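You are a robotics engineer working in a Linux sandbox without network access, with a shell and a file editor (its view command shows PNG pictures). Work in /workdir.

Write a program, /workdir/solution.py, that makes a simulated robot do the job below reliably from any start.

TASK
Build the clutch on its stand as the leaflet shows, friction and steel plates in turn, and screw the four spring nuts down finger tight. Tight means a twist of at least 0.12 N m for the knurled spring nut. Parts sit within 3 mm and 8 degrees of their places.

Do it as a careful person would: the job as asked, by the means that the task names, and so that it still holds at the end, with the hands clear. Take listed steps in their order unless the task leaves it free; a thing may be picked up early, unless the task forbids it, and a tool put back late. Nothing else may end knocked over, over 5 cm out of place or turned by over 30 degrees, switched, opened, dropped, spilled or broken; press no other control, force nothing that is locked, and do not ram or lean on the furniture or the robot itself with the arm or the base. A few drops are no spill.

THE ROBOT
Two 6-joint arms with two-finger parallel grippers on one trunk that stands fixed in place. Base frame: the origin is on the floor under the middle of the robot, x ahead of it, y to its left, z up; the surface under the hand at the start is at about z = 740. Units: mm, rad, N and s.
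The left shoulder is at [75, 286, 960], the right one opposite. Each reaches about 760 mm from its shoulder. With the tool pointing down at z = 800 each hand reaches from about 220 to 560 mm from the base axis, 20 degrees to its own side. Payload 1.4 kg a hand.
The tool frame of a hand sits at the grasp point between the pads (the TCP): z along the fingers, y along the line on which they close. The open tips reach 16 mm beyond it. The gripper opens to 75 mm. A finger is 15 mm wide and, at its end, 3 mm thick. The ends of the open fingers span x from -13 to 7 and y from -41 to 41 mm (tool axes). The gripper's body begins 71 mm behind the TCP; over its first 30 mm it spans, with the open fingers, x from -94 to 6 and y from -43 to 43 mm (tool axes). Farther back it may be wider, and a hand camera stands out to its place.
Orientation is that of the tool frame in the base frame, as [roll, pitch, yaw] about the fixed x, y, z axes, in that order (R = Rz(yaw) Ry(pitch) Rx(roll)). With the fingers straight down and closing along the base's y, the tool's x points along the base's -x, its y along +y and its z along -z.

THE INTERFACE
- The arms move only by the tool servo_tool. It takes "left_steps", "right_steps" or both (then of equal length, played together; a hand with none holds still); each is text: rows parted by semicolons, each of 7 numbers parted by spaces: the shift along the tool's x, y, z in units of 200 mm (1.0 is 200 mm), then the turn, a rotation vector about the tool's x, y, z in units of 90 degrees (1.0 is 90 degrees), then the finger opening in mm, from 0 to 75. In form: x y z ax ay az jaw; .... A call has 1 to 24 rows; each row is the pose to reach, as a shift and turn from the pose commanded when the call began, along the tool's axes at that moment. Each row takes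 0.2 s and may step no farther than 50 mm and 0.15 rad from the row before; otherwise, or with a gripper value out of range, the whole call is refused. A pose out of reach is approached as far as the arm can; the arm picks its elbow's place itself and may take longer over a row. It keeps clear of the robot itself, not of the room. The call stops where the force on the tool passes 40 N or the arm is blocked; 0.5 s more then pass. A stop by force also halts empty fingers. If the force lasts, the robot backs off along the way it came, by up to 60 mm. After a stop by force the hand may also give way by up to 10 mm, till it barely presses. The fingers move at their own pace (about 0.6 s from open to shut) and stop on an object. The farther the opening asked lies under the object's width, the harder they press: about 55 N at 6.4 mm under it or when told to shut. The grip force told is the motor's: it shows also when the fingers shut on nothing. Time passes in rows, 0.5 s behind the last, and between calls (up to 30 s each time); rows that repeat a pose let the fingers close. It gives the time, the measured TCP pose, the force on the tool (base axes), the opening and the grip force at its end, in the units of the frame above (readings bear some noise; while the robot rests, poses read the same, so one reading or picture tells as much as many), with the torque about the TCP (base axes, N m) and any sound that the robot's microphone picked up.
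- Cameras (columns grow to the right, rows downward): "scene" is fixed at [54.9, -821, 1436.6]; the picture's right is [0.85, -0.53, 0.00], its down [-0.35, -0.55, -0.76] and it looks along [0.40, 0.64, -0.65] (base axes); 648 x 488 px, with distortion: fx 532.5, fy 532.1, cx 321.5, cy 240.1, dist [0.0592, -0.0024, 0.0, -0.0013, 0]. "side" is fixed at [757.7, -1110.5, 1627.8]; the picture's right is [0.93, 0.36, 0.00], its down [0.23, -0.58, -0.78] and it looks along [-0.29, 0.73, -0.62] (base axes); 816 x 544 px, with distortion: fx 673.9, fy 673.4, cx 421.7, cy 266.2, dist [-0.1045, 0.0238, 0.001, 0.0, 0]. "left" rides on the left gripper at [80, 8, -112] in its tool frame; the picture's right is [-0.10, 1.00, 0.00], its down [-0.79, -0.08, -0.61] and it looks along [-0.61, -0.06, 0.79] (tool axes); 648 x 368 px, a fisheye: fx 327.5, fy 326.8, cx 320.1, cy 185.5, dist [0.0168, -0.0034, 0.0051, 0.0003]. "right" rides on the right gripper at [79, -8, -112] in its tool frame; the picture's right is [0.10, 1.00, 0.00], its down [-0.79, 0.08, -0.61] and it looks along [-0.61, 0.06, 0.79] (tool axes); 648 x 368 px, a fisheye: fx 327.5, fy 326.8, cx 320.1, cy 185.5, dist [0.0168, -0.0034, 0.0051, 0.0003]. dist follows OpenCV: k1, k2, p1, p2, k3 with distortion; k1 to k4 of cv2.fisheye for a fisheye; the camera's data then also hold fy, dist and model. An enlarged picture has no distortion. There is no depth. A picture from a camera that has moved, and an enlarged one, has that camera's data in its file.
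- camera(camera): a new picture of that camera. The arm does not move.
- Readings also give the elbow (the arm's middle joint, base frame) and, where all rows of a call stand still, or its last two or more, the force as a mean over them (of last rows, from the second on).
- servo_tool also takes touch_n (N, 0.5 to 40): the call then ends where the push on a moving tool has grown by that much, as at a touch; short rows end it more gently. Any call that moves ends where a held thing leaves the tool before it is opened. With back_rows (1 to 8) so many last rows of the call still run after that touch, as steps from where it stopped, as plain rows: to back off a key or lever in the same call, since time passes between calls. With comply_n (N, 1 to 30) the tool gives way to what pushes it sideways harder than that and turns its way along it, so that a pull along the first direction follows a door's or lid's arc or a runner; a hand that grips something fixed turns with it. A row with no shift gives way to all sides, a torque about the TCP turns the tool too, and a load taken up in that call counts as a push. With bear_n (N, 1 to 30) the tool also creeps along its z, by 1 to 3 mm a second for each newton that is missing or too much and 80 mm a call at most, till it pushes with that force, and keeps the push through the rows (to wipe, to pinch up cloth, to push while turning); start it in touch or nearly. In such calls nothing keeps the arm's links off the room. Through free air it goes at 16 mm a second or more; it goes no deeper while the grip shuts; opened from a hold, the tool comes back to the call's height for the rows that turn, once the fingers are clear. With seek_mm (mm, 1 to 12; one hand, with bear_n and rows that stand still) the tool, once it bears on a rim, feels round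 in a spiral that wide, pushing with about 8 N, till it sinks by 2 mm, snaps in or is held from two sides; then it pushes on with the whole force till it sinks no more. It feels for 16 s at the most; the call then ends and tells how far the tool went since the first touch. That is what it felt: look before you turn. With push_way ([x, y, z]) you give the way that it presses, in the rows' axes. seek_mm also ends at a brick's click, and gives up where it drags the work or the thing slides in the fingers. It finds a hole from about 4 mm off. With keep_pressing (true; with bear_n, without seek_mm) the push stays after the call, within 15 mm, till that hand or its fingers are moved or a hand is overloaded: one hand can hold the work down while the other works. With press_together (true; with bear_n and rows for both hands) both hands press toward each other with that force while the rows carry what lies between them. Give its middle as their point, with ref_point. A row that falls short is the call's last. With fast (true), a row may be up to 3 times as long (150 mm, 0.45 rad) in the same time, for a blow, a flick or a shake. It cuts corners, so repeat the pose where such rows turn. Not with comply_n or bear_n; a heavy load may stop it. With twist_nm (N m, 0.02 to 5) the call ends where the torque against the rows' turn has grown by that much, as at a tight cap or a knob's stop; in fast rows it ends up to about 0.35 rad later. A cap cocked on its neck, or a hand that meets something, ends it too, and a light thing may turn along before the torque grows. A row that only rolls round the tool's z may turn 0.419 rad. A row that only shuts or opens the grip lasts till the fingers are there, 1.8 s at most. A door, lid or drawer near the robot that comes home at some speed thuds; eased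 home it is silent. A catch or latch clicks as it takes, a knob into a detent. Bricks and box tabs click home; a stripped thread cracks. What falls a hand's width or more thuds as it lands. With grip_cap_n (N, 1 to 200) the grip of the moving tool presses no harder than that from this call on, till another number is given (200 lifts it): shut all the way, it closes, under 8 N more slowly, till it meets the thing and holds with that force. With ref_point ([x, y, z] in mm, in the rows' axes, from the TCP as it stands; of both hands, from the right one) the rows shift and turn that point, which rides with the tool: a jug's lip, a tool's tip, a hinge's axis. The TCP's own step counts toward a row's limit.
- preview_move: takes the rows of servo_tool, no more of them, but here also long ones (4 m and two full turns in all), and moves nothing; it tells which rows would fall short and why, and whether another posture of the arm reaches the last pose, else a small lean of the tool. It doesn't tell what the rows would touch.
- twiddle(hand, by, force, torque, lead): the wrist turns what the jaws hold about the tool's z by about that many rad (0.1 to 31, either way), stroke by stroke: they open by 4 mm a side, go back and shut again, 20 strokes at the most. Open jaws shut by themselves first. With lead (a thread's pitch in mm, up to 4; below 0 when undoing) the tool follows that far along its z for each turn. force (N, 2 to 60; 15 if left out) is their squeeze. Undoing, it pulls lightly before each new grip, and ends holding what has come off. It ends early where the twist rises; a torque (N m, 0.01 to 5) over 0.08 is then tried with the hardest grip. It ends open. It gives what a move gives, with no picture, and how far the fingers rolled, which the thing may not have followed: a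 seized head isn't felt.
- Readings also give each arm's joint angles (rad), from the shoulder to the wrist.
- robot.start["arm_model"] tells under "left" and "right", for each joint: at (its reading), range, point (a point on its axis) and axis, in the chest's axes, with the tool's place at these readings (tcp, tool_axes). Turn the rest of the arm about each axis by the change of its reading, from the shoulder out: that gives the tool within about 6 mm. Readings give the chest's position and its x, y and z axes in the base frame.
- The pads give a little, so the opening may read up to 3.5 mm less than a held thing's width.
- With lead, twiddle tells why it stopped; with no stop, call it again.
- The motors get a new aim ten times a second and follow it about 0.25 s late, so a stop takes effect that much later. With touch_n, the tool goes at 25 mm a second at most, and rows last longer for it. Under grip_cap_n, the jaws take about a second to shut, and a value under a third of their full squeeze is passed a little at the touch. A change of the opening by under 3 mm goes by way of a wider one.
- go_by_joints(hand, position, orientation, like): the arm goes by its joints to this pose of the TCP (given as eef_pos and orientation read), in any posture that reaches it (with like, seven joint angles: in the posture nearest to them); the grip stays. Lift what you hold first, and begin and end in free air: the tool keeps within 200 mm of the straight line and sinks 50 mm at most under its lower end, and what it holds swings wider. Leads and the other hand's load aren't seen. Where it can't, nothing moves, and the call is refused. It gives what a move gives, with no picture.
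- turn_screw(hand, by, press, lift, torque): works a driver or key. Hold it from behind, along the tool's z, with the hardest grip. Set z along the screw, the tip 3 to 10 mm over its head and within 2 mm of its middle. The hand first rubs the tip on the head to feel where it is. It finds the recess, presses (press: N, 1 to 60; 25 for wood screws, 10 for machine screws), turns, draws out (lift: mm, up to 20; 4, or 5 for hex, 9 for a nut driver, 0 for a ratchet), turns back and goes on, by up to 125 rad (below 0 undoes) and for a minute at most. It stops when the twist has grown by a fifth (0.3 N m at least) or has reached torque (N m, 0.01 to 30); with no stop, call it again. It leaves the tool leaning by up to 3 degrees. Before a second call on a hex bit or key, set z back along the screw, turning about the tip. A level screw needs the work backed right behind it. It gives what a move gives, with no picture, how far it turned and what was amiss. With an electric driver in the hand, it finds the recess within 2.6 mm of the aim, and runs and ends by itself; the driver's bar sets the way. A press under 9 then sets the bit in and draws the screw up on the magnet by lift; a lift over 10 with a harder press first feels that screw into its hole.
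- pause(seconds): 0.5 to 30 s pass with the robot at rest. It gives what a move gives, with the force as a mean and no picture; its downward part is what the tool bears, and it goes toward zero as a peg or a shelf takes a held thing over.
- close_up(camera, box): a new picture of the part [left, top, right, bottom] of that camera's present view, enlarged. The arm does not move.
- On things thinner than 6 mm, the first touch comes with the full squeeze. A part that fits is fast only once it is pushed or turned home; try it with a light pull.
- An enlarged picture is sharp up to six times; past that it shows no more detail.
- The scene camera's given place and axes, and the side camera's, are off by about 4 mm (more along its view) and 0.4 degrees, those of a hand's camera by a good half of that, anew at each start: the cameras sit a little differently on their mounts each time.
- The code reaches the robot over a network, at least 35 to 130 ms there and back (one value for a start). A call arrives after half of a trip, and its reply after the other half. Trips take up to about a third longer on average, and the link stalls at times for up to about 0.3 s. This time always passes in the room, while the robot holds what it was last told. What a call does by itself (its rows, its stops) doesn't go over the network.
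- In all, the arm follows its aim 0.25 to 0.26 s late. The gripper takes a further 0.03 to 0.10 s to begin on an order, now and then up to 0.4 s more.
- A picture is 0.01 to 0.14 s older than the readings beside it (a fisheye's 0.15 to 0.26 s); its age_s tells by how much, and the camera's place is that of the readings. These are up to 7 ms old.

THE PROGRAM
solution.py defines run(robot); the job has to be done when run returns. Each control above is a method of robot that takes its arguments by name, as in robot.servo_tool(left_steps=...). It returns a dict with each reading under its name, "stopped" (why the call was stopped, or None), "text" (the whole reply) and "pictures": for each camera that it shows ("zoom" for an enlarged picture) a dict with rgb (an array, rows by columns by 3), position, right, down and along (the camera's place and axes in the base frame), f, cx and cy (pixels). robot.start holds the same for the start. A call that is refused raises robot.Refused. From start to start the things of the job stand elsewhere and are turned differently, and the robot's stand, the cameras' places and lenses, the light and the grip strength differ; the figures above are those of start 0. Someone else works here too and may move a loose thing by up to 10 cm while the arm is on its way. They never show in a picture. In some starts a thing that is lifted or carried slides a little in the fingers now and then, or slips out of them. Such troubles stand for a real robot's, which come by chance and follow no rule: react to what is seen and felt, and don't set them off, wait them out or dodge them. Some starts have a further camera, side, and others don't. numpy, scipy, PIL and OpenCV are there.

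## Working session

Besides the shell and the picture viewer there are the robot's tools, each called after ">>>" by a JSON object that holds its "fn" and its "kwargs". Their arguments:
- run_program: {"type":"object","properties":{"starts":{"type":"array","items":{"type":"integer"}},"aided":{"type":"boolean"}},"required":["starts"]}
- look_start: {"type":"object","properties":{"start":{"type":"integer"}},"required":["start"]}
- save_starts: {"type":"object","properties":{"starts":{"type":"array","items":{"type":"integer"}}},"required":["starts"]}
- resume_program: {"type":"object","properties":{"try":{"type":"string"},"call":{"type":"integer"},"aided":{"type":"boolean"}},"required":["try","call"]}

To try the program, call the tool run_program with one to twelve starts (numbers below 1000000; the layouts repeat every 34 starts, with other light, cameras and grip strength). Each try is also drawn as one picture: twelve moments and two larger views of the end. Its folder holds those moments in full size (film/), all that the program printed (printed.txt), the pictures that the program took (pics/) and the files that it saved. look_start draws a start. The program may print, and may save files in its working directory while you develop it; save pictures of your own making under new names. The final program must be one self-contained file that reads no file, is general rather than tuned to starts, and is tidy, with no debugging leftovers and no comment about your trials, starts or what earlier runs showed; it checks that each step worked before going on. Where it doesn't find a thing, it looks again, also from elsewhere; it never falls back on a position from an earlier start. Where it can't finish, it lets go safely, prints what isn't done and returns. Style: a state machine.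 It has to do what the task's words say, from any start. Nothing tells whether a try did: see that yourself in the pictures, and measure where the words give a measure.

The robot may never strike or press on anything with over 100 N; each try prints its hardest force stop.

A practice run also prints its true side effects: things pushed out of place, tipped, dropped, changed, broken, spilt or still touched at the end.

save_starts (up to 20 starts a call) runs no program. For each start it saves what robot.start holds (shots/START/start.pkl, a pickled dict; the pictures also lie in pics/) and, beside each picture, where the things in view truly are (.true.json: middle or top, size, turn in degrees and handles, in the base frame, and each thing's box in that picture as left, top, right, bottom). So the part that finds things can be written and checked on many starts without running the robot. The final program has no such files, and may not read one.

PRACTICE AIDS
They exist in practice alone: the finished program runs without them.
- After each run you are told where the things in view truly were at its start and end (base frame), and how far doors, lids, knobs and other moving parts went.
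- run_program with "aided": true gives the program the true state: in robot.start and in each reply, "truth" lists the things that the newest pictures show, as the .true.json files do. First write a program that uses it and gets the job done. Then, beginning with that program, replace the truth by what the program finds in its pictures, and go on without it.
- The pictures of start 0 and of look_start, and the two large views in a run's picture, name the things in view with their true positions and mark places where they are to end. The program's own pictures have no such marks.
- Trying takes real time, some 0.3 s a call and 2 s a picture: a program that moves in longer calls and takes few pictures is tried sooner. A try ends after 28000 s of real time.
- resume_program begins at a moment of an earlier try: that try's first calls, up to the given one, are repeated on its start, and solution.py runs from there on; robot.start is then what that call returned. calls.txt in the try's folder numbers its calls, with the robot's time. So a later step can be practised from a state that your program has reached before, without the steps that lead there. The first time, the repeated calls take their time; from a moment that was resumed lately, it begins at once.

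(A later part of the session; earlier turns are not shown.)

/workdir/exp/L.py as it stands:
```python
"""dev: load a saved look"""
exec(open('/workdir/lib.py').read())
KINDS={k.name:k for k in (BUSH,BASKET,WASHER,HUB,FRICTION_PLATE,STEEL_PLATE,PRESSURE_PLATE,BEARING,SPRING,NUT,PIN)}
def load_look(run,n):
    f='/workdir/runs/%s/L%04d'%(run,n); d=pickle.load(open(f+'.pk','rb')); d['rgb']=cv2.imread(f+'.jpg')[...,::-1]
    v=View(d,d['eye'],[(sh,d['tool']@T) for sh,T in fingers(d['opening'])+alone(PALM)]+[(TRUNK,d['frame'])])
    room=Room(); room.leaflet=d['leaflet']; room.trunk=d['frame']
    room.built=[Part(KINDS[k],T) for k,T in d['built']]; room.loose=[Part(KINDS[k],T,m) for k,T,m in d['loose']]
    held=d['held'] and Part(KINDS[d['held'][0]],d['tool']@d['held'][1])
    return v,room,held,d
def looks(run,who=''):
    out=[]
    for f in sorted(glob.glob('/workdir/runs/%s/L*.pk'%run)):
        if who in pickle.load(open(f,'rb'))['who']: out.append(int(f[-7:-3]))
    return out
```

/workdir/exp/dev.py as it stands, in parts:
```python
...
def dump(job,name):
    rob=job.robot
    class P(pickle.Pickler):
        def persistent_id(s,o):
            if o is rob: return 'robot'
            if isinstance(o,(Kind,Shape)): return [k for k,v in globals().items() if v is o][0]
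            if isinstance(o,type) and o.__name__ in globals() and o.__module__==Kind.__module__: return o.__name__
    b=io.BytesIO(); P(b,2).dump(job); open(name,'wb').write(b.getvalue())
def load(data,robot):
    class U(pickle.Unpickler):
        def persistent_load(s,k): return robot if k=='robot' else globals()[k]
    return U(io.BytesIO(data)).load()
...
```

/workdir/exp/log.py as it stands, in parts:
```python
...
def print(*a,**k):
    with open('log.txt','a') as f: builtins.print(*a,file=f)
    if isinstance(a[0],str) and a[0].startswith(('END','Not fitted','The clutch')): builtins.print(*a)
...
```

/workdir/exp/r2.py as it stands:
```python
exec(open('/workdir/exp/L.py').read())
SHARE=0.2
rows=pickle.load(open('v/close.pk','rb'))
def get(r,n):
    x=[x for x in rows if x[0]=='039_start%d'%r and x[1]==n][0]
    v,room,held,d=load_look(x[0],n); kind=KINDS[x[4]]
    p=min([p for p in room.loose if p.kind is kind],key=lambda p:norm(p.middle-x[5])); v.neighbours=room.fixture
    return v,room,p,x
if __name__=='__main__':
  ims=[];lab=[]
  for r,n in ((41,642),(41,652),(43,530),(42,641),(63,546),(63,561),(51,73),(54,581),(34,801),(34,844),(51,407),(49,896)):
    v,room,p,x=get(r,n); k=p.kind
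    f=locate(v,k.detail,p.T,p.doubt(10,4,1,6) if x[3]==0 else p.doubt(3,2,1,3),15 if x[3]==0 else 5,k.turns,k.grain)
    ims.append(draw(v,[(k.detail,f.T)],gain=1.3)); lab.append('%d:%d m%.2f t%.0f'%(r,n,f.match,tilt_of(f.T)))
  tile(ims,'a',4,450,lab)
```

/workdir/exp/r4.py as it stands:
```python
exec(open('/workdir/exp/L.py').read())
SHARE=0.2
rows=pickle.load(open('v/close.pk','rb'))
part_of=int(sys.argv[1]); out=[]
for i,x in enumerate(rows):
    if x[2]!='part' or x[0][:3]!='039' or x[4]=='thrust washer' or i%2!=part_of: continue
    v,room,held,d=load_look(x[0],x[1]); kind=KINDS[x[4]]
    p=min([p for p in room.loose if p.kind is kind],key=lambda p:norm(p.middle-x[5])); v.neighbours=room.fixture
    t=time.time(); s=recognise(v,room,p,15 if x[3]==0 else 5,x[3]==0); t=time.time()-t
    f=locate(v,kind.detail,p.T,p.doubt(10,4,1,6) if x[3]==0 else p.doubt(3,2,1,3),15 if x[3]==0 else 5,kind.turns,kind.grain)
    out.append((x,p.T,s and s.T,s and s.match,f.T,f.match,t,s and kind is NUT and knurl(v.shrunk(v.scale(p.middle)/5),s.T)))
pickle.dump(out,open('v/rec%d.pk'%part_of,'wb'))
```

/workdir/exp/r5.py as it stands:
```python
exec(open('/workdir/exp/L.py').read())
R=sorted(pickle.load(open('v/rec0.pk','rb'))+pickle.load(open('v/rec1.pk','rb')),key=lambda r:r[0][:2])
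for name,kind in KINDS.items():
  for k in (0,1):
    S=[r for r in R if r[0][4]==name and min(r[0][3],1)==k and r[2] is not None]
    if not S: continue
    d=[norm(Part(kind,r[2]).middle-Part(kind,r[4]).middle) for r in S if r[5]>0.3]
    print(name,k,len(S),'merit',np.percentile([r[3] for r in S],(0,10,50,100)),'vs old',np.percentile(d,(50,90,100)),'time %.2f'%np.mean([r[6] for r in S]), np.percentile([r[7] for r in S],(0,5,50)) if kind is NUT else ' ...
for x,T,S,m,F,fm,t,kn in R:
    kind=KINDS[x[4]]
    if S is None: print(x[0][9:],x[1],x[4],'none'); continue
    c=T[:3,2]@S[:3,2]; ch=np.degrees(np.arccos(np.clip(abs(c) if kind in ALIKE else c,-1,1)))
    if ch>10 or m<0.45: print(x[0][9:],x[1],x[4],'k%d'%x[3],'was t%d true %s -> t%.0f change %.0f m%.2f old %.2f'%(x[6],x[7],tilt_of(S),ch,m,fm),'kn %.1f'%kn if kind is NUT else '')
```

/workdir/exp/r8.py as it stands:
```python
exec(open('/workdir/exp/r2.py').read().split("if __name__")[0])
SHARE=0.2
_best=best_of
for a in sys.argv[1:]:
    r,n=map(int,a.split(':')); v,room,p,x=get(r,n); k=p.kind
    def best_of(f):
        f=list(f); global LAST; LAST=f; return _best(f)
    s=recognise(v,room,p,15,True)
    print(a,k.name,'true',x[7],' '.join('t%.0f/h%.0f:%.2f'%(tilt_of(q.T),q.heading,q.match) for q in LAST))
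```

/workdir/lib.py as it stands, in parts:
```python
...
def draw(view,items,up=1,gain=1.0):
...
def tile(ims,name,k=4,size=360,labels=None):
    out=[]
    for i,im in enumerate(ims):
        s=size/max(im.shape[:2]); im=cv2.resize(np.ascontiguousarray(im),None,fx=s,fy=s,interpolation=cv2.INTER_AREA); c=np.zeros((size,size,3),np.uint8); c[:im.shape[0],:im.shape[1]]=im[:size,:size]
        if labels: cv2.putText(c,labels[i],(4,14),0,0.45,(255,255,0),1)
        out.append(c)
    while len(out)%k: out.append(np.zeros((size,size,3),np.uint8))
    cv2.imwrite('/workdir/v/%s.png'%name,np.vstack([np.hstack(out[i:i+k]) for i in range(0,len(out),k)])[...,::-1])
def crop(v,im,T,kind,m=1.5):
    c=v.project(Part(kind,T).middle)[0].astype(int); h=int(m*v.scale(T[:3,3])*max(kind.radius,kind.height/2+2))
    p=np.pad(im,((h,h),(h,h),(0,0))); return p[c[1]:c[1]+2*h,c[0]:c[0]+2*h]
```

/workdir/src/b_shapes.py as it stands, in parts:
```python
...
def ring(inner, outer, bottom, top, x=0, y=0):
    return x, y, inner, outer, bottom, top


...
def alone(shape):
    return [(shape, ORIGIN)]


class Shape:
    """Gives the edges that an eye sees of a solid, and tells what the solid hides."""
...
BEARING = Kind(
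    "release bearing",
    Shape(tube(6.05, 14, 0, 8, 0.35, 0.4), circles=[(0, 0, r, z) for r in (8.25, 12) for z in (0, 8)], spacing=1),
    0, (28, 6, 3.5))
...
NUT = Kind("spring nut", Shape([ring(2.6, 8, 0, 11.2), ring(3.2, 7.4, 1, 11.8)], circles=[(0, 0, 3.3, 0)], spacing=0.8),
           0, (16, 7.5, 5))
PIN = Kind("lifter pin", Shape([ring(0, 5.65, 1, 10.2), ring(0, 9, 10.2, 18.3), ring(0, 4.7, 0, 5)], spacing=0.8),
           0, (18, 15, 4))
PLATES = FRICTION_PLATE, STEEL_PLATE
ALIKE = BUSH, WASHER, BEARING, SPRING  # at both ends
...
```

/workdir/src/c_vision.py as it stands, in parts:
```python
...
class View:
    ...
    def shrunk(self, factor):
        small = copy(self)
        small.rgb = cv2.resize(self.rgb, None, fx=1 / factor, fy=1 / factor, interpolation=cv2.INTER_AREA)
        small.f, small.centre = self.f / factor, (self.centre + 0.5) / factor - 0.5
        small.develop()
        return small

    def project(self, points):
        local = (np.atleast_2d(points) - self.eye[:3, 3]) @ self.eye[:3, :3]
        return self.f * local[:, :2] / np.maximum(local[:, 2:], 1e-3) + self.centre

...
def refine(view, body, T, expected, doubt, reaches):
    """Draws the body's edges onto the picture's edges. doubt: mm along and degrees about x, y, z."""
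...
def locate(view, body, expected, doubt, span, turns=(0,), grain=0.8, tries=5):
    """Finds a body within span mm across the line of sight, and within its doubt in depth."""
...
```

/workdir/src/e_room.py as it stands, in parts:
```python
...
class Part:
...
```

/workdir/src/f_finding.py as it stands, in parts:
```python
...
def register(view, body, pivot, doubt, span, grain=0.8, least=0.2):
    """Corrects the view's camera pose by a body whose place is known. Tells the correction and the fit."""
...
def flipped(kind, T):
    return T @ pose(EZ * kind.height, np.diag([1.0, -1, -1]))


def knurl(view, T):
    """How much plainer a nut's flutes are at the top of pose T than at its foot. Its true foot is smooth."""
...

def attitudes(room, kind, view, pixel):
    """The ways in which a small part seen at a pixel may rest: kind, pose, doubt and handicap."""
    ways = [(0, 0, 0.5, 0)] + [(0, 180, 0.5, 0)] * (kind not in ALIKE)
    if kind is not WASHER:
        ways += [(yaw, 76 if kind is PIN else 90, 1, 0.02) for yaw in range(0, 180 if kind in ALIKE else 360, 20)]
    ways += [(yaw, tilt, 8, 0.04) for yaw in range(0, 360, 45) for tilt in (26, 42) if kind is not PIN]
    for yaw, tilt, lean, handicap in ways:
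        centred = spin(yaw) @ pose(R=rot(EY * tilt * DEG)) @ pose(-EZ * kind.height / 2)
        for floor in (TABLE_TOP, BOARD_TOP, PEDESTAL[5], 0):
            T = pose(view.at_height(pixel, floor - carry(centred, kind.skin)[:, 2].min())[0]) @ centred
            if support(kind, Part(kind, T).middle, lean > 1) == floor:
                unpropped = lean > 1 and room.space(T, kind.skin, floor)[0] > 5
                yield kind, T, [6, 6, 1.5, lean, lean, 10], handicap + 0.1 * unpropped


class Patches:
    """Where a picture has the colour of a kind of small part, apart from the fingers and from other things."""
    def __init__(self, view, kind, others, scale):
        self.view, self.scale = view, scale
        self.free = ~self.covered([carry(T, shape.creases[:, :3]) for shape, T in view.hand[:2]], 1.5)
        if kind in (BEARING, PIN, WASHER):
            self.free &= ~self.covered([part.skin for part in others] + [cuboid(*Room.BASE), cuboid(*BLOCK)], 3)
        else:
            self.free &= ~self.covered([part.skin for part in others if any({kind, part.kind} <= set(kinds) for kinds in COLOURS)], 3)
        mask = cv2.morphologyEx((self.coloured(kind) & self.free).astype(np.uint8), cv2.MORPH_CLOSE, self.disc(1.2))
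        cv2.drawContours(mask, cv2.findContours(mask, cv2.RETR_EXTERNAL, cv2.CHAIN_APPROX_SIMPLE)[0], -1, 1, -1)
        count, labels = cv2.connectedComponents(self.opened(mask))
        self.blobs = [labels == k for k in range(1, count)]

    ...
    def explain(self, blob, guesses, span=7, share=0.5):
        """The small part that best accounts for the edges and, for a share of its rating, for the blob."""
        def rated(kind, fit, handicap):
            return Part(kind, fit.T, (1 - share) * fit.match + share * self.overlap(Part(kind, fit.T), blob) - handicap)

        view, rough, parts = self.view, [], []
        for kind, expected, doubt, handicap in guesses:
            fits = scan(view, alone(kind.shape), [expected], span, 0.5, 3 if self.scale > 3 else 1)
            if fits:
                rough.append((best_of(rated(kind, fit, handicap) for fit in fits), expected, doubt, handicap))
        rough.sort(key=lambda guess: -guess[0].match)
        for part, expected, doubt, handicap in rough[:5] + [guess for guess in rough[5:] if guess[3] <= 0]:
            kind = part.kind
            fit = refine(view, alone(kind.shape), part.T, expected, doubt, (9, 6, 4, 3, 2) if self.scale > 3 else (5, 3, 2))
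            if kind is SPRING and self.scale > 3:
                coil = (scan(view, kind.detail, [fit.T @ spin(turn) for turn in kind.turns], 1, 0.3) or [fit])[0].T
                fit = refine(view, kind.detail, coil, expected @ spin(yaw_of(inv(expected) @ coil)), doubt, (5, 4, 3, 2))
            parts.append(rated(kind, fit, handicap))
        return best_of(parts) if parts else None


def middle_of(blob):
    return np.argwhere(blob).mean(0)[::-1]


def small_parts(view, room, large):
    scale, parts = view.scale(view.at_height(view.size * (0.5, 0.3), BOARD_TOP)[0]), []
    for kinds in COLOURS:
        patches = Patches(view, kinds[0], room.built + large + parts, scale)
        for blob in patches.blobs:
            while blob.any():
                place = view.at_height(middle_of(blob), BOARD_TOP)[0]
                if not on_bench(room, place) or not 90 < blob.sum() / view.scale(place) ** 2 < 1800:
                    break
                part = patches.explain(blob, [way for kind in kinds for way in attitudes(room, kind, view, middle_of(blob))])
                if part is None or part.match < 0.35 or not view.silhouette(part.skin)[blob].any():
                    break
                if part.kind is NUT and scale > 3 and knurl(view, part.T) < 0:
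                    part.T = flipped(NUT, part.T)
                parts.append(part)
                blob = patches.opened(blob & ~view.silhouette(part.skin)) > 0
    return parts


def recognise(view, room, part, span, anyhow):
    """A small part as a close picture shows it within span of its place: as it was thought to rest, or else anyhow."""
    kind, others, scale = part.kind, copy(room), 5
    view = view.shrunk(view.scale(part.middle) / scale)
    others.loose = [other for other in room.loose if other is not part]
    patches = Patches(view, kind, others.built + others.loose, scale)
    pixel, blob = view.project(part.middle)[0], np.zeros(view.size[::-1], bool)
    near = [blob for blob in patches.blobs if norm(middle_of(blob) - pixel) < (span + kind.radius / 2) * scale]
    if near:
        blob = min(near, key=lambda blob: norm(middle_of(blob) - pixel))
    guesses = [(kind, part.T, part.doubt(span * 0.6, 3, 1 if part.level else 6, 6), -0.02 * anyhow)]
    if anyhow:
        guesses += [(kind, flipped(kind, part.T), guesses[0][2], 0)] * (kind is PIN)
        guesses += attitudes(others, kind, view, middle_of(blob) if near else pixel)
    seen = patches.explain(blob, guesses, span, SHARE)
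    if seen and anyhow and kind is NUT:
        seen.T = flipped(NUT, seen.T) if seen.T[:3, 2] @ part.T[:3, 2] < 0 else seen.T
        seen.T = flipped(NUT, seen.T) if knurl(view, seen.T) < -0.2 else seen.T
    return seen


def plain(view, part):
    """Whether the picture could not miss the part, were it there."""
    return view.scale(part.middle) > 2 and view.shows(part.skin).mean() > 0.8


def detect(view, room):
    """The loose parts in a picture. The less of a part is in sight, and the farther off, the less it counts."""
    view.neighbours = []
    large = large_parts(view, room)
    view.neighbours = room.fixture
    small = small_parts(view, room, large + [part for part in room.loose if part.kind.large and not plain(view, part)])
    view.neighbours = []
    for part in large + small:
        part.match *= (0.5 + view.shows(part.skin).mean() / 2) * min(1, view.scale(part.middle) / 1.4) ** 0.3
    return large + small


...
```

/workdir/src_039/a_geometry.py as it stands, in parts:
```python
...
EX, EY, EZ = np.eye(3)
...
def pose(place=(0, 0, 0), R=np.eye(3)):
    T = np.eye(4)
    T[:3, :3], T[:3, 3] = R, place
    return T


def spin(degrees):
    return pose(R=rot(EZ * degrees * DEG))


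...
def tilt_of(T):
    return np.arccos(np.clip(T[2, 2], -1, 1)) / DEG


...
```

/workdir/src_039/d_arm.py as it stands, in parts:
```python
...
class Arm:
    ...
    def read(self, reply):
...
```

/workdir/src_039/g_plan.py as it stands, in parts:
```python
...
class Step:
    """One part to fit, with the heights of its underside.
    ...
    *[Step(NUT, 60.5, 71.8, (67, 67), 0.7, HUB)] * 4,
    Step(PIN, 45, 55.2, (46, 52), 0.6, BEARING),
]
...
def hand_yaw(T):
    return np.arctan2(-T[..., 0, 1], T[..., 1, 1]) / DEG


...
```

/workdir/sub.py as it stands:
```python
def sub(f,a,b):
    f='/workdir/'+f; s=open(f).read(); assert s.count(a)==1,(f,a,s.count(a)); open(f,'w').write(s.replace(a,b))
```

View /workdir/v/a.png

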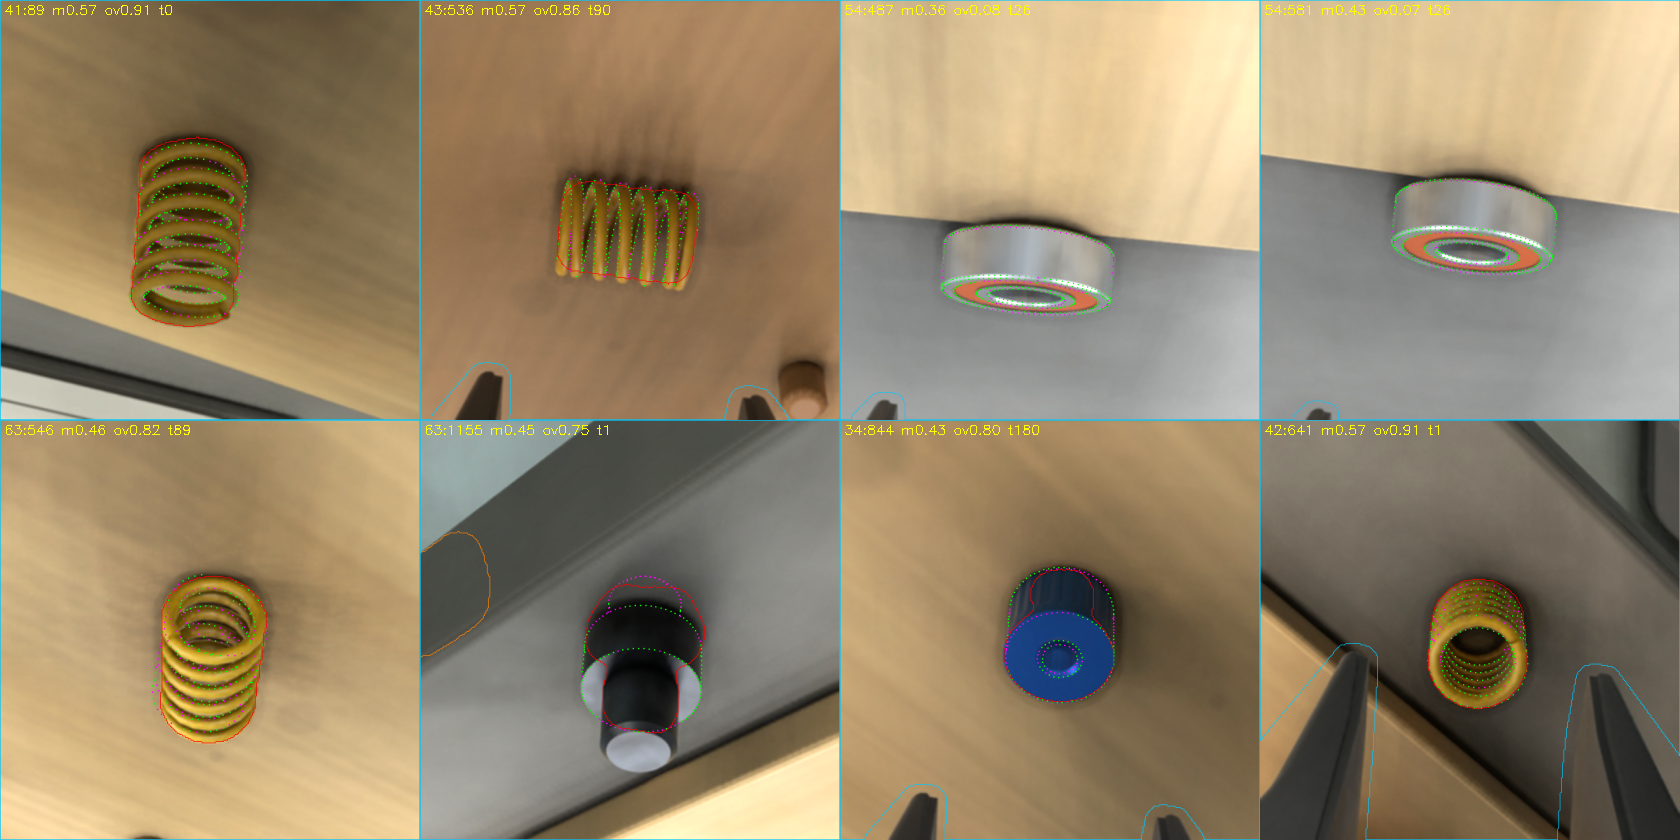

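```bash
cd /workdir; cat > exp/r9.py <<'P'
exec(open('/workdir/exp/r2.py').read().split("if __name__")[0])
from scipy.optimize import minimize
V=[]
for r,n,flip in ((63,1155,1),(63,1143,1),(63,1157,1),(38,952,0),(43,933,0),(51,986,0),(54,1321,0),(41,1144,0)):
    try: v,room,p,x=get(r,n)
    except IndexError: print('no',r,n); continue
    s=recognise(v,room,p,15,False); T=s.T
    if flip and tilt_of(T)<90: T=T@pose(EZ*28.5,np.diag([1.,-1,-1]))
    f=locate(v,PIN.detail,T,[3,3,3,1,1,.2],4,(0,),0.3); V.append((v,f.T))
def mk(p):
    rs,rh,hs,ht,c1,h1,c2,h2=p
    return Shape([ring(0,rs,h1,hs),ring(0,rh,hs,ht-h2),ring(0,rs-c1,0,5),ring(0,rh-c2,12,ht)],spacing=0.5)
p=np.array([5.65,9,10.2,18.3,.95,1,.6,.6])
def sc(p): 
    sh=alone(mk(p)); return np.mean([refine(v,sh,T,T,[3,3,3,1,1,.2],(4,3,2)).match for v,T in V])
best=sc(p); print(best)
for it,st in enumerate((.3,.2,.1)):
    for i in range(8):
        for d in (st,-st):
            while True:
                q=p.copy(); q[i]+=d
                if min(q)<0.01: break
                s=sc(q)
                if s>best: best,p=s,q
                else: break
    print(p,best)
sh=alone(mk(p))
tile([crop(v,draw(v,[(sh,refine(v,sh,T,T,[3,3,3,1,1,.2],(4,3,2)).T)],gain=1.8),T,PIN) for v,T in V],'a',4,400)
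P
python3 exp/r9.py
```

```text
0.26171741336051824
[ 5.65  9.   10.5  19.2   0.35  0.4   0.6   0.6 ] 0.3560524789711478
[ 5.65  9.   10.5  19.2   0.35  0.4   0.6   0.6 ] 0.3560524789711478
[ 5.65  9.   10.6  19.2   0.25  0.4   0.6   0.6 ] 0.3638452327648588
```

View /workdir/v/a.png

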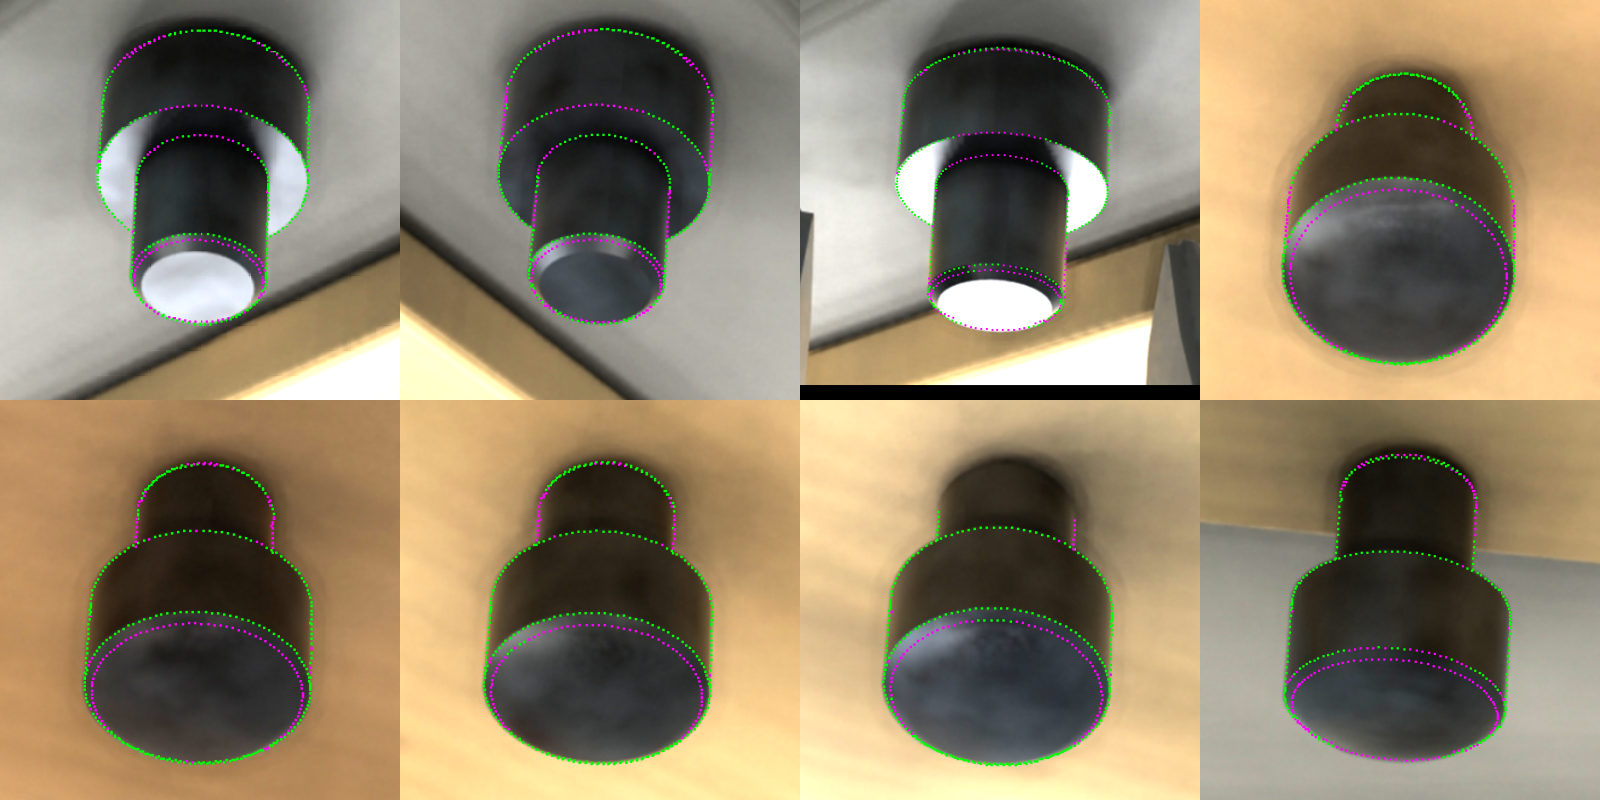

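```bash
cd /workdir; cat > /tmp/e4.py <<'P'
from sub import sub
sub('src/b_shapes.py','''Shape([ring(0, 5.65, 1, 10.2), ring(0, 9, 10.2, 18.3), ring(0, 4.7, 0, 5)], spacing=0.8),
           0, (18, 15, 4))''','''Shape([ring(0, 5.65, 1, 11.2), ring(0, 9, 11.2, 19.2), ring(0, 4.75, 0, 5)], spacing=0.8),
           0, (18, 16, 4))''')
sub('src/g_plan.py',"Step(PIN, 45, 55.2, (46, 52), 0.6, BEARING)","Step(PIN, 44, 54.7, (45, 51), 0.6, BEARING)")
sub('src/f_finding.py','''def attitudes(room, kind, view, pixel):
    """The ways in which a small part seen at a pixel may rest: kind, pose, doubt and handicap."""
''','''def attitudes(room, kind, view, pixel, pace):
    """The ways in which a small part seen at a pixel may rest, pace degrees apart: kind, pose, doubt and handicap."""
''')
sub('src/f_finding.py','''range(0, 180 if kind in ALIKE else 360, 20)]
    ways += [(yaw, tilt, 8, 0.04) for yaw in range(0, 360, 45) for tilt in (26, 42) if kind is not PIN]
''','''range(0, 180 if kind in ALIKE else 360, pace)]
    if kind is not PIN:
        ways += [(yaw, tilt, 8, 0.04) for yaw in range(0, 360, 2 * pace) for tilt in range(46 - pace // 2, 20, -pace * 3 // 4)]
''')
sub('src/f_finding.py','''                part = patches.explain(blob, [way for kind in kinds for way in attitudes(room, kind, view, middle_of(blob))])
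''','''                ways = [way for kind in kinds for way in attitudes(room, kind, view, middle_of(blob), 12 if scale > 3 else 20)]
                part = patches.explain(blob, ways)
''')
sub('src/f_finding.py','''        guesses += [(kind, flipped(kind, part.T), guesses[0][2], 0)] * (kind is PIN)
        guesses += attitudes(others, kind, view, middle_of(blob) if near else pixel)
''','''        guesses += [(kind, flipped(kind, part.T), guesses[0][2], 0)] * (kind not in ALIKE)
        guesses += attitudes(others, kind, view, middle_of(blob) if near else pixel, 10)
''')
P
python3 /tmp/e4.py; python3 -c "
for pace in (10,12,20): print(list(range(46 - pace // 2, 20, -pace * 3 // 4)))"; python3 exp/r8.py  54:487 54:509 54:531 54:553 54:575 54:581 63:546 63:585 63:1155 63:1143 63:1149 38:952 43:933 51:986 54:1321 41:1144 34:844 34:871  51:73 2>&1 | tail -20;
```

```text
[41, 33, 25]
[40, 31, 22]
[36, 21]
54:487 release bearing true 26 t36/h-93:0.25 t37/h-85:0.29 t30/h-81:0.21 t30/h-99:0.22 t26/h-88:0.34 t0/h-65:0.14 t0/h-65:0.13 t0/h78:0.11
54:509 release bearing true 26 t31/h-84:0.28 t29/h-84:0.11 t31/h-91:0.19 t30/h-96:0.18 t29/h-69:0.19 t0/h-105:0.10 t89/h119:0.09
54:531 release bearing true 26 t32/h-84:0.26 t35/h-92:0.23 t30/h-84:0.11 t31/h-88:0.15 t30/h-68:0.18 t0/h-133:0.11 t90/h121:0.09
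54:553 release bearing true 26 t32/h-85:0.27 t30/h-85:0.11 t34/h-91:0.22 t31/h-89:0.15 t30/h-68:0.18 t0/h-104:0.11 t90/h119:0.09
54:575 release bearing true 26 t33/h-86:0.20 t40/h-86:0.13 t35/h-93:0.25 t38/h-92:0.29 t26/h-85:0.16 t0/h-105:0.13 t89/h122:0.09
54:581 release bearing true 26 t26/h-89:0.43 t40/h-81:0.23 t40/h-93:0.24 t26/h-90:0.40 t26/h-90:0.40 t0/h13:0.14
63:546 spring true 90 t90/h32:0.59 t0/h-164:0.46 t0/h-112:0.41 t90/h38:0.45 t89/h25:0.46
63:585 spring true 90 t90/h133:0.62 t0/h-84:0.43 t0/h86:0.44 t90/h133:0.62 t90/h125:0.44
63:1155 lifter pin true 180 t180/h-91:0.25 t179/h-142:0.55 t1/h54:0.44 t1/h60:0.38 t76/h142:0.30
63:1143 lifter pin true 180 t179/h171:0.51 t179/h165:0.48 t76/h-131:0.32 t76/h-137:0.34 t76/h-149:0.29 t0/h-122:0.33 t0/h-165:0.29
63:1149 lifter pin true 180 t179/h166:0.51 t179/h167:0.46 t76/h-108:0.34 t76/h-105:0.32 t76/h-109:0.34 t0/h-82:0.31 t0/h-131:0.28
38:952 lifter pin true 0 t0/h82:0.63 t0/h86:0.62 t76/h-139:0.31 t76/h19:0.31 t76/h-157:0.31 t180/h72:0.28 t180/h139:0.27
43:933 lifter pin true 0 t0/h-176:0.61 t0/h-166:0.59 t76/h-158:0.32 t76/h16:0.32 t76/h-156:0.32 t180/h82:0.23 t179/h19:0.23
51:986 lifter pin true 0 t1/h35:0.67 t0/h36:0.65 t76/h-150:0.34 t76/h-142:0.33 t75/h-158:0.30 t180/h73:0.27 t180/h33:0.22
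54:1321 lifter pin true 0 t0/h-86:0.70 t0/h-87:0.64 t76/h21:0.33 t76/h-158:0.35 t76/h-166:0.35 t180/h1:0.25 t180/h31:0.28
41:1144 lifter pin true 0 t0/h135:0.55 t0/h118:0.53 t76/h178:0.29 t75/h-175:0.29 t75/h173:0.28 t0/h137:0.26 t180/h-41:0.21 t180/h-2:0.28 t180/h-132:0.19
34:844 spring nut true None t180/h92:0.43 t0/h-125:0.35 t31/h-141:0.36 t90/h41:0.35 t90/h32:0.34 t145/h39:0.33
34:871 spring nut true None t180/h-123:0.50 t0/h101:0.39 t33/h98:0.38 t90/h-83:0.37 t90/h-87:0.38 t145/h-82:0.33
51:73 bush true 0 t1/h-5:0.35 t0/h-18:0.32 t90/h87:0.22 t90/h9:0.29 t90/h19:0.32
```

```bash
cd /workdir; cat > /tmp/e5.py <<'P'
from sub import sub
sub('src/f_finding.py','''def attitudes(room, kind, view, pixel, pace):
    """The ways in which a small part seen at a pixel may rest, pace degrees apart: kind, pose, doubt and handicap."""
''','''def attitudes(room, kind, view, pixel, close):
    """The ways in which a small part seen at a pixel may rest, more finely if seen close: kind, pose, doubt and handicap."""
    pace, leans = (10, (26, 34, 42)) if close else (20, (35,))
''')
sub('src/f_finding.py',"for tilt in range(46 - pace // 2, 20, -pace * 3 // 4)]","for tilt in leans]")
sub('src/f_finding.py',"middle_of(blob), 12 if scale > 3 else 20)]","middle_of(blob), patches.close)]")
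sub('src/f_finding.py',"if near else pixel, 10)","if near else pixel, True)")
sub('src/f_finding.py',"self.view, self.scale = view, scale\n","self.view, self.scale, self.close = view, scale, scale > 3\n")
s=open('src/f_finding.py').read().replace('if self.scale > 3','if self.close').replace('and self.scale > 3','and self.close').replace('NUT and scale > 3','NUT and patches.close').replace('span, SHARE)','span, 0.2)')
open('src/f_finding.py','w').write(s)
P
python3 /tmp/e5.py; sed -i 's/m<0.45/m<0.33/' exp/r5.py; time (python3 exp/r4.py 0 & python3 exp/r4.py 1; wait); python3 exp/r5.py
```

```text
bush 0 16 merit [0.35 0.55 0.62 0.67] vs old [0.17 0.54 0.81] time 0.47 
bush 1 15 merit [0.41 0.56 0.61 0.69] vs old [0.19 0.66 0.77] time 0.08 
release bearing 0 20 merit [0.14 0.27 0.68 0.74] vs old [0.32 0.51 0.53] time 0.75 
release bearing 1 14 merit [0.4  0.63 0.7  0.74] vs old [0.34 0.42 0.48] time 0.05 
spring 0 61 merit [0.52 0.56 0.59 0.73] vs old [0.85 2.58 6.02] time 1.16 
spring 1 70 merit [0.39 0.52 0.56 0.63] vs old [0.95 2.23 4.06] time 0.21 
spring nut 0 67 merit [0.3  0.5  0.62 0.73] vs old [0.47 1.96 3.5 ] time 0.69 [0.03 0.8  1.91]
spring nut 1 62 merit [0.42 0.5  0.61 0.7 ] vs old [0.35 1.18 1.53] time 0.04 [-2.26 -2.16  1.48]
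lifter pin 0 8 merit [0.51 0.51 0.58 0.7 ] vs old [0.16 0.36 0.38] time 0.42 
lifter pin 1 6 merit [0.45 0.49 0.56 0.58] vs old [0.37 0.62 0.63] time 0.04 
34 702 spring nut k0 was t90 true None -> t89 change 179 m0.60 old 0.30 kn 2.5
34 801 spring nut k0 was t90 true None -> t91 change 179 m0.48 old 0.19 kn 1.3
34 844 spring nut k0 was t28 true None -> t180 change 153 m0.43 old 0.13 kn 1.5
34 851 spring nut k0 was t0 true None -> t180 change 179 m0.68 old 0.32 kn 0.9
34 871 spring nut k0 was t29 true None -> t180 change 151 m0.50 old 0.17 kn 1.3
34 878 spring nut k0 was t29 true None -> t180 change 152 m0.44 old 0.12 kn 1.7
34 884 spring nut k0 was t28 true None -> t180 change 153 m0.49 old 0.13 kn 2.1
34 891 spring nut k0 was t27 true None -> t180 change 154 m0.49 old 0.16 kn 1.4
34 898 spring nut k0 was t0 true None -> t179 change 180 m0.62 old 0.27 kn 1.2
34 1026 spring nut k0 was t0 true None -> t179 change 180 m0.70 old 0.32 kn 1.2
35 587 release bearing k0 was t0 true 0 -> t90 change 90 m0.14 old 0.01 
35 1114 spring nut k0 was t0 true None -> t179 change 179 m0.58 old 0.18 kn 1.6
35 1120 spring nut k0 was t0 true None -> t178 change 178 m0.59 old 0.23 kn 2.2
35 1146 spring nut k0 was t0 true None -> t180 change 180 m0.59 old 0.27 kn 1.1
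35 1258 spring nut k0 was t0 true None -> t179 change 179 m0.62 old 0.26 kn 1.6
35 1414 spring nut k0 was t0 true None -> t180 change 180 m0.61 old 0.28 kn 1.9
35 1567 spring nut k0 was t0 true None -> t179 change 179 m0.63 old 0.27 kn 1.5
35 1717 spring nut k0 was t0 true None -> t180 change 180 m0.62 old 0.31 kn 1.7
35 1899 spring nut k0 was t1 true None -> t90 change 89 m0.43 old 0.25 kn 1.1
35 1902 spring nut k0 was t1 true None -> t0 change 1 m0.30 old 0.17 kn 0.0
35 1905 spring nut k0 was t1 true None -> t90 change 90 m0.52 old 0.20 kn 1.5
38 723 spring nut k0 was t89 true None -> t91 change 180 m0.61 old 0.34 kn 1.3
38 832 spring nut k0 was t90 true None -> t91 change 178 m0.55 old 0.32 kn 2.3
38 854 spring nut k0 was t90 true None -> t89 change 179 m0.63 old 0.40 kn 1.6
49 896 spring nut k0 was t0 true None -> t179 change 179 m0.59 old 0.23 kn 1.7
51 407 release bearing k1 was t31 true 41 -> t39 change 10 m0.62 old 0.27 
54 487 release bearing k0 was t0 true 26 -> t26 change 26 m0.36 old 0.09 
54 509 release bearing k0 was t89 true 26 -> t33 change 63 m0.31 old 0.05 
54 531 release bearing k0 was t89 true 26 -> t32 change 62 m0.26 old 0.06 
54 553 release bearing k0 was t90 true 26 -> t32 change 62 m0.27 old 0.05 
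54 575 release bearing k0 was t89 true 26 -> t38 change 59 m0.27 old 0.06 
63 546 spring k0 was t0 true 90 -> t90 change 90 m0.59 old 0.24 
63 554 spring k0 was t32 true 90 -> t90 change 63 m0.60 old 0.14 
63 585 spring k0 was t0 true 90 -> t90 change 89 m0.62 old 0.22 
63 1143 lifter pin k0 was t0 true 180 -> t179 change 179 m0.51 old 0.12 
63 1149 lifter pin k0 was t0 true 180 -> t179 change 180 m0.51 old 0.12 
63 1155 lifter pin k0 was t0 true 180 -> t179 change 179 m0.55 old 0.30 
real	2m6.545s
user	4m8.993s
sys	0m0.647s
```

```bash
cd /workdir; cat > exp/r10.py <<'P'
exec(open('/workdir/exp/L.py').read())
import re
R=sorted(pickle.load(open('v/rec0.pk','rb'))+pickle.load(open('v/rec1.pk','rb')),key=lambda r:r[0][:2])
H={}
for run in glob.glob('runs/039_*'):
    last=None
    for l in open(run+'/log.txt'):
        m=re.match(r'   L(\d+) part m=\S+ n=\d+ \[(.*?)\]',l)
        if m: last=int(m.group(1)),np.array(m.group(2).split(),float)
        m=re.match(r'   L(\d+) hold \[(.*?)\]',l)
        if m and last: H[run[5:],last[0]]=last[1],np.array(m.group(2).split(),float)[:3]; last=None
        if l.startswith('['): last=None
for name in ('spring','spring nut','bush'):
    kind=KINDS[name]; E=[]
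    for x,T,S,m,F,fm,t,kn in R:
        if x[4]==name and x[3]>0 and (x[0],x[1]) in H and x[6]<12:
            old,hold=H[x[0],x[1]]; d=pickle.load(open('runs/%s/L%04d.pk'%x[:2],'rb')); Rz=spin(-hand_yaw(d['tool']))[:3,:3]
            true=old+hold; new=Part(kind,S).middle-Part(kind,T).middle
            E.append(np.r_[Rz@(old-true),Rz@(new-true),Rz@(new-old)])
    E=np.array(E); print(name,len(E),'mean',E.mean(0),'sd',E.std(0),'max',abs(E).max(0))
P
python3 exp/r10.py
```

```text
spring 45 mean [ 0.05 -0.29 -0.08  0.56 -0.25 -0.46  0.51  0.04 -0.38] sd [0.2  0.76 0.72 0.75 0.76 0.78 0.79 0.1  0.94] max [0.45 1.9  3.3  2.94 1.75 2.66 3.4  0.39 2.95]
spring nut 49 mean [-0.11 -0.18 -0.05  0.13 -0.18 -0.2   0.24  0.01 -0.15] sd [0.31 0.77 0.51 0.48 0.76 0.5  0.5  0.05 0.3 ] max [1.63 1.98 1.1  1.15 2.06 1.31 1.5  0.16 0.87]
bush 11 mean [-0.01 -0.24 -0.02  0.31 -0.24 -0.11  0.33 -0.   -0.09] sd [0.07 0.37 0.21 0.26 0.35 0.26 0.29 0.04 0.11] max [0.14 0.85 0.4  0.7  0.82 0.48 0.73 0.07 0.33]
```

```bash
cd /workdir; cat > /tmp/e6.py <<'P'
from sub import sub
s=open('src/f_finding.py').read()
a=s.index('def recognise('); b=s.index('def plain(')
s=s[:a]+'''def recognise(view, room, part, span, anyhow):
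    """A small part as a close picture shows it near its place: resting as was thought, or else anyhow."""
    kind, others, scale = part.kind, copy(room), 5
    others.loose = [other for other in room.loose if other is not part]
    patches = Patches(view.shrunk(view.scale(part.middle) / scale), kind, others.built + others.loose, scale)
    small, doubt = patches.view, part.doubt(0.6 * span, 3, 1 if part.level else 6, 6)
    pixel, blob = small.project(part.middle)[0], np.zeros_like(patches.free)
    nearest = min(patches.blobs, key=lambda blob: norm(middle_of(blob) - pixel), default=None)
    if nearest is not None and norm(middle_of(nearest) - pixel) < (span + kind.radius / 2) * scale:
        pixel, blob = middle_of(nearest), nearest
    guesses = [(kind, part.T, doubt, -0.02 * anyhow)]
    if anyhow and kind not in ALIKE:
        guesses.append((kind, flipped(kind, part.T), doubt, 0))
    if anyhow and not part.on_stand:
        guesses += attitudes(others, kind, small, pixel, True)
    seen = patches.explain(blob, guesses, span, 0.2)
    if seen is None or seen.match < 0.22:
        return None
    if anyhow and kind is NUT and knurl(small, seen.T) < -0.3 * np.sign(seen.T[:3, 2] @ part.T[:3, 2]):
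        seen.T = flipped(NUT, seen.T)
    seen.T = refine(view, kind.detail, seen.T, seen.T, seen.doubt(3, 2, 0.5, 1), (5, 3, 2)).T
    return seen


'''+s[b:]
open('src/f_finding.py','w').write(s)
sub('src/f_finding.py','''    small = small_parts(view, room, large + [part for part in room.loose if part.kind.large and not plain(view, part)])''','''    small = small_parts(view, room, large + [part for part in room.loose if part.kind.large and not plain(view, part)])''')
P
python3 /tmp/e6.py; sed -i 's/s and kind is NUT and knurl/s is not None and kind is NUT and knurl/' exp/r4.py; (python3 exp/r4.py 0 & python3 exp/r4.py 1; wait); python3 exp/r5.py | head -10; python3 exp/r5.py | grep -v "nut k0.*change 1[5-8]" | tail -n +11; python3 exp/r10.py
cat > exp/r11.py <<'P'
import sys,glob
src=sys.argv[1]; half=int(sys.argv[2])
exec(open('/workdir/exp/L.py').read().replace("exec(open('/workdir/lib.py').read())","exec(open('/workdir/lib.py').read().replace('/workdir/src/','/workdir/%s/'))"%src))
rows=pickle.load(open('v/close.pk','rb')); out=[]
for i,x in enumerate([x for x in rows if x[2]=='look' and x[0][:3]=='039']):
    if i%2!=half: continue
    v,room,held,d=load_look(x[0],x[1]); kind=KINDS[x[4]]
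    p=min([p for p in room.loose if p.kind is kind],key=lambda p:norm(p.middle-x[5]))
    register(v,room.fixture,p.middle,[8,8,3,.5,.5,1],14,1); room.loose.remove(p); t=time.time()
    f=detect(v,room); out.append((x,[(q.kind.name,q.T,q.match) for q in f],time.time()-t,v.scale(p.middle),[knurl(v,q.T) for q in f if q.kind is NUT and norm(q.middle-x[5])<15] if src=='src' else []))
pickle.dump(out,open('v/look_%s%d.pk'%(src,half),'wb'))
P
(python3 exp/r11.py src 0 & python3 exp/r11.py src 1; wait)
```

```text
bush 0 16 merit [0.35 0.55 0.62 0.67] vs old [0.02 0.09 0.62] time 0.46 
bush 1 15 merit [0.41 0.56 0.61 0.69] vs old [0.02 0.08 0.33] time 0.08 
release bearing 0 19 merit [0.26 0.27 0.68 0.74] vs old [0.05 0.16 0.31] time 0.79 
release bearing 1 14 merit [0.4  0.63 0.7  0.74] vs old [0.02 0.1  0.49] time 0.07 
spring 0 61 merit [0.52 0.56 0.59 0.73] vs old [0.58 2.64 5.66] time 1.21 
spring 1 70 merit [0.39 0.52 0.56 0.63] vs old [0.37 2.37 4.21] time 0.25 
spring nut 0 67 merit [0.23 0.49 0.62 0.73] vs old [0.12 0.99 2.57] time 0.67 [-0.2   0.71  1.92]
spring nut 1 62 merit [0.42 0.5  0.61 0.7 ] vs old [0.14 0.32 0.48] time 0.06 [-2.24 -2.1   1.57]
lifter pin 0 8 merit [0.51 0.51 0.58 0.7 ] vs old [0.02 0.03 0.03] time 0.44 
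lifter pin 1 6 merit [0.45 0.49 0.56 0.58] vs old [0.05 0.25 0.38] time 0.05 
35 587 release bearing none
35 1899 spring nut k0 was t1 true None -> t1 change 1 m0.26 old 0.25 kn -0.2
51 407 release bearing k1 was t31 true 41 -> t39 change 10 m0.62 old 0.27 
54 487 release bearing k0 was t0 true 26 -> t26 change 26 m0.36 old 0.09 
54 509 release bearing k0 was t89 true 26 -> t33 change 63 m0.31 old 0.05 
54 531 release bearing k0 was t89 true 26 -> t32 change 62 m0.26 old 0.06 
54 553 release bearing k0 was t90 true 26 -> t32 change 62 m0.27 old 0.05 
54 575 release bearing k0 was t89 true 26 -> t38 change 59 m0.27 old 0.06 
63 546 spring k0 was t0 true 90 -> t90 change 90 m0.59 old 0.24 
63 554 spring k0 was t32 true 90 -> t90 change 63 m0.60 old 0.14 
63 585 spring k0 was t0 true 90 -> t89 change 89 m0.62 old 0.22 
63 1143 lifter pin k0 was t0 true 180 -> t179 change 179 m0.51 old 0.12 
63 1149 lifter pin k0 was t0 true 180 -> t179 change 179 m0.51 old 0.12 
63 1155 lifter pin k0 was t0 true 180 -> t179 change 179 m0.55 old 0.30 
spring 45 mean [ 0.05 -0.29 -0.08  0.04 -0.29 -0.03 -0.01  0.    0.05] sd [0.2  0.76 0.72 0.77 0.76 0.72 0.79 0.1  0.91] max [0.45 1.9  3.3  2.12 1.81 1.84 2.57 0.38 2.94]
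spring nut 49 mean [-0.11 -0.18 -0.05 -0.11 -0.18 -0.06  0.    0.   -0.02] sd [0.31 0.77 0.51 0.44 0.77 0.55 0.35 0.04 0.26] max [1.63 1.98 1.1  1.61 1.99 1.21 0.91 0.13 0.83]
bush 11 mean [-0.01 -0.24 -0.02  0.02 -0.22 -0.02  0.04  0.02  0.  ] sd [0.07 0.37 0.21 0.09 0.36 0.23 0.13 0.05 0.04] max [0.14 0.85 0.4  0.27 0.82 0.49 0.41 0.09 0.09]
```

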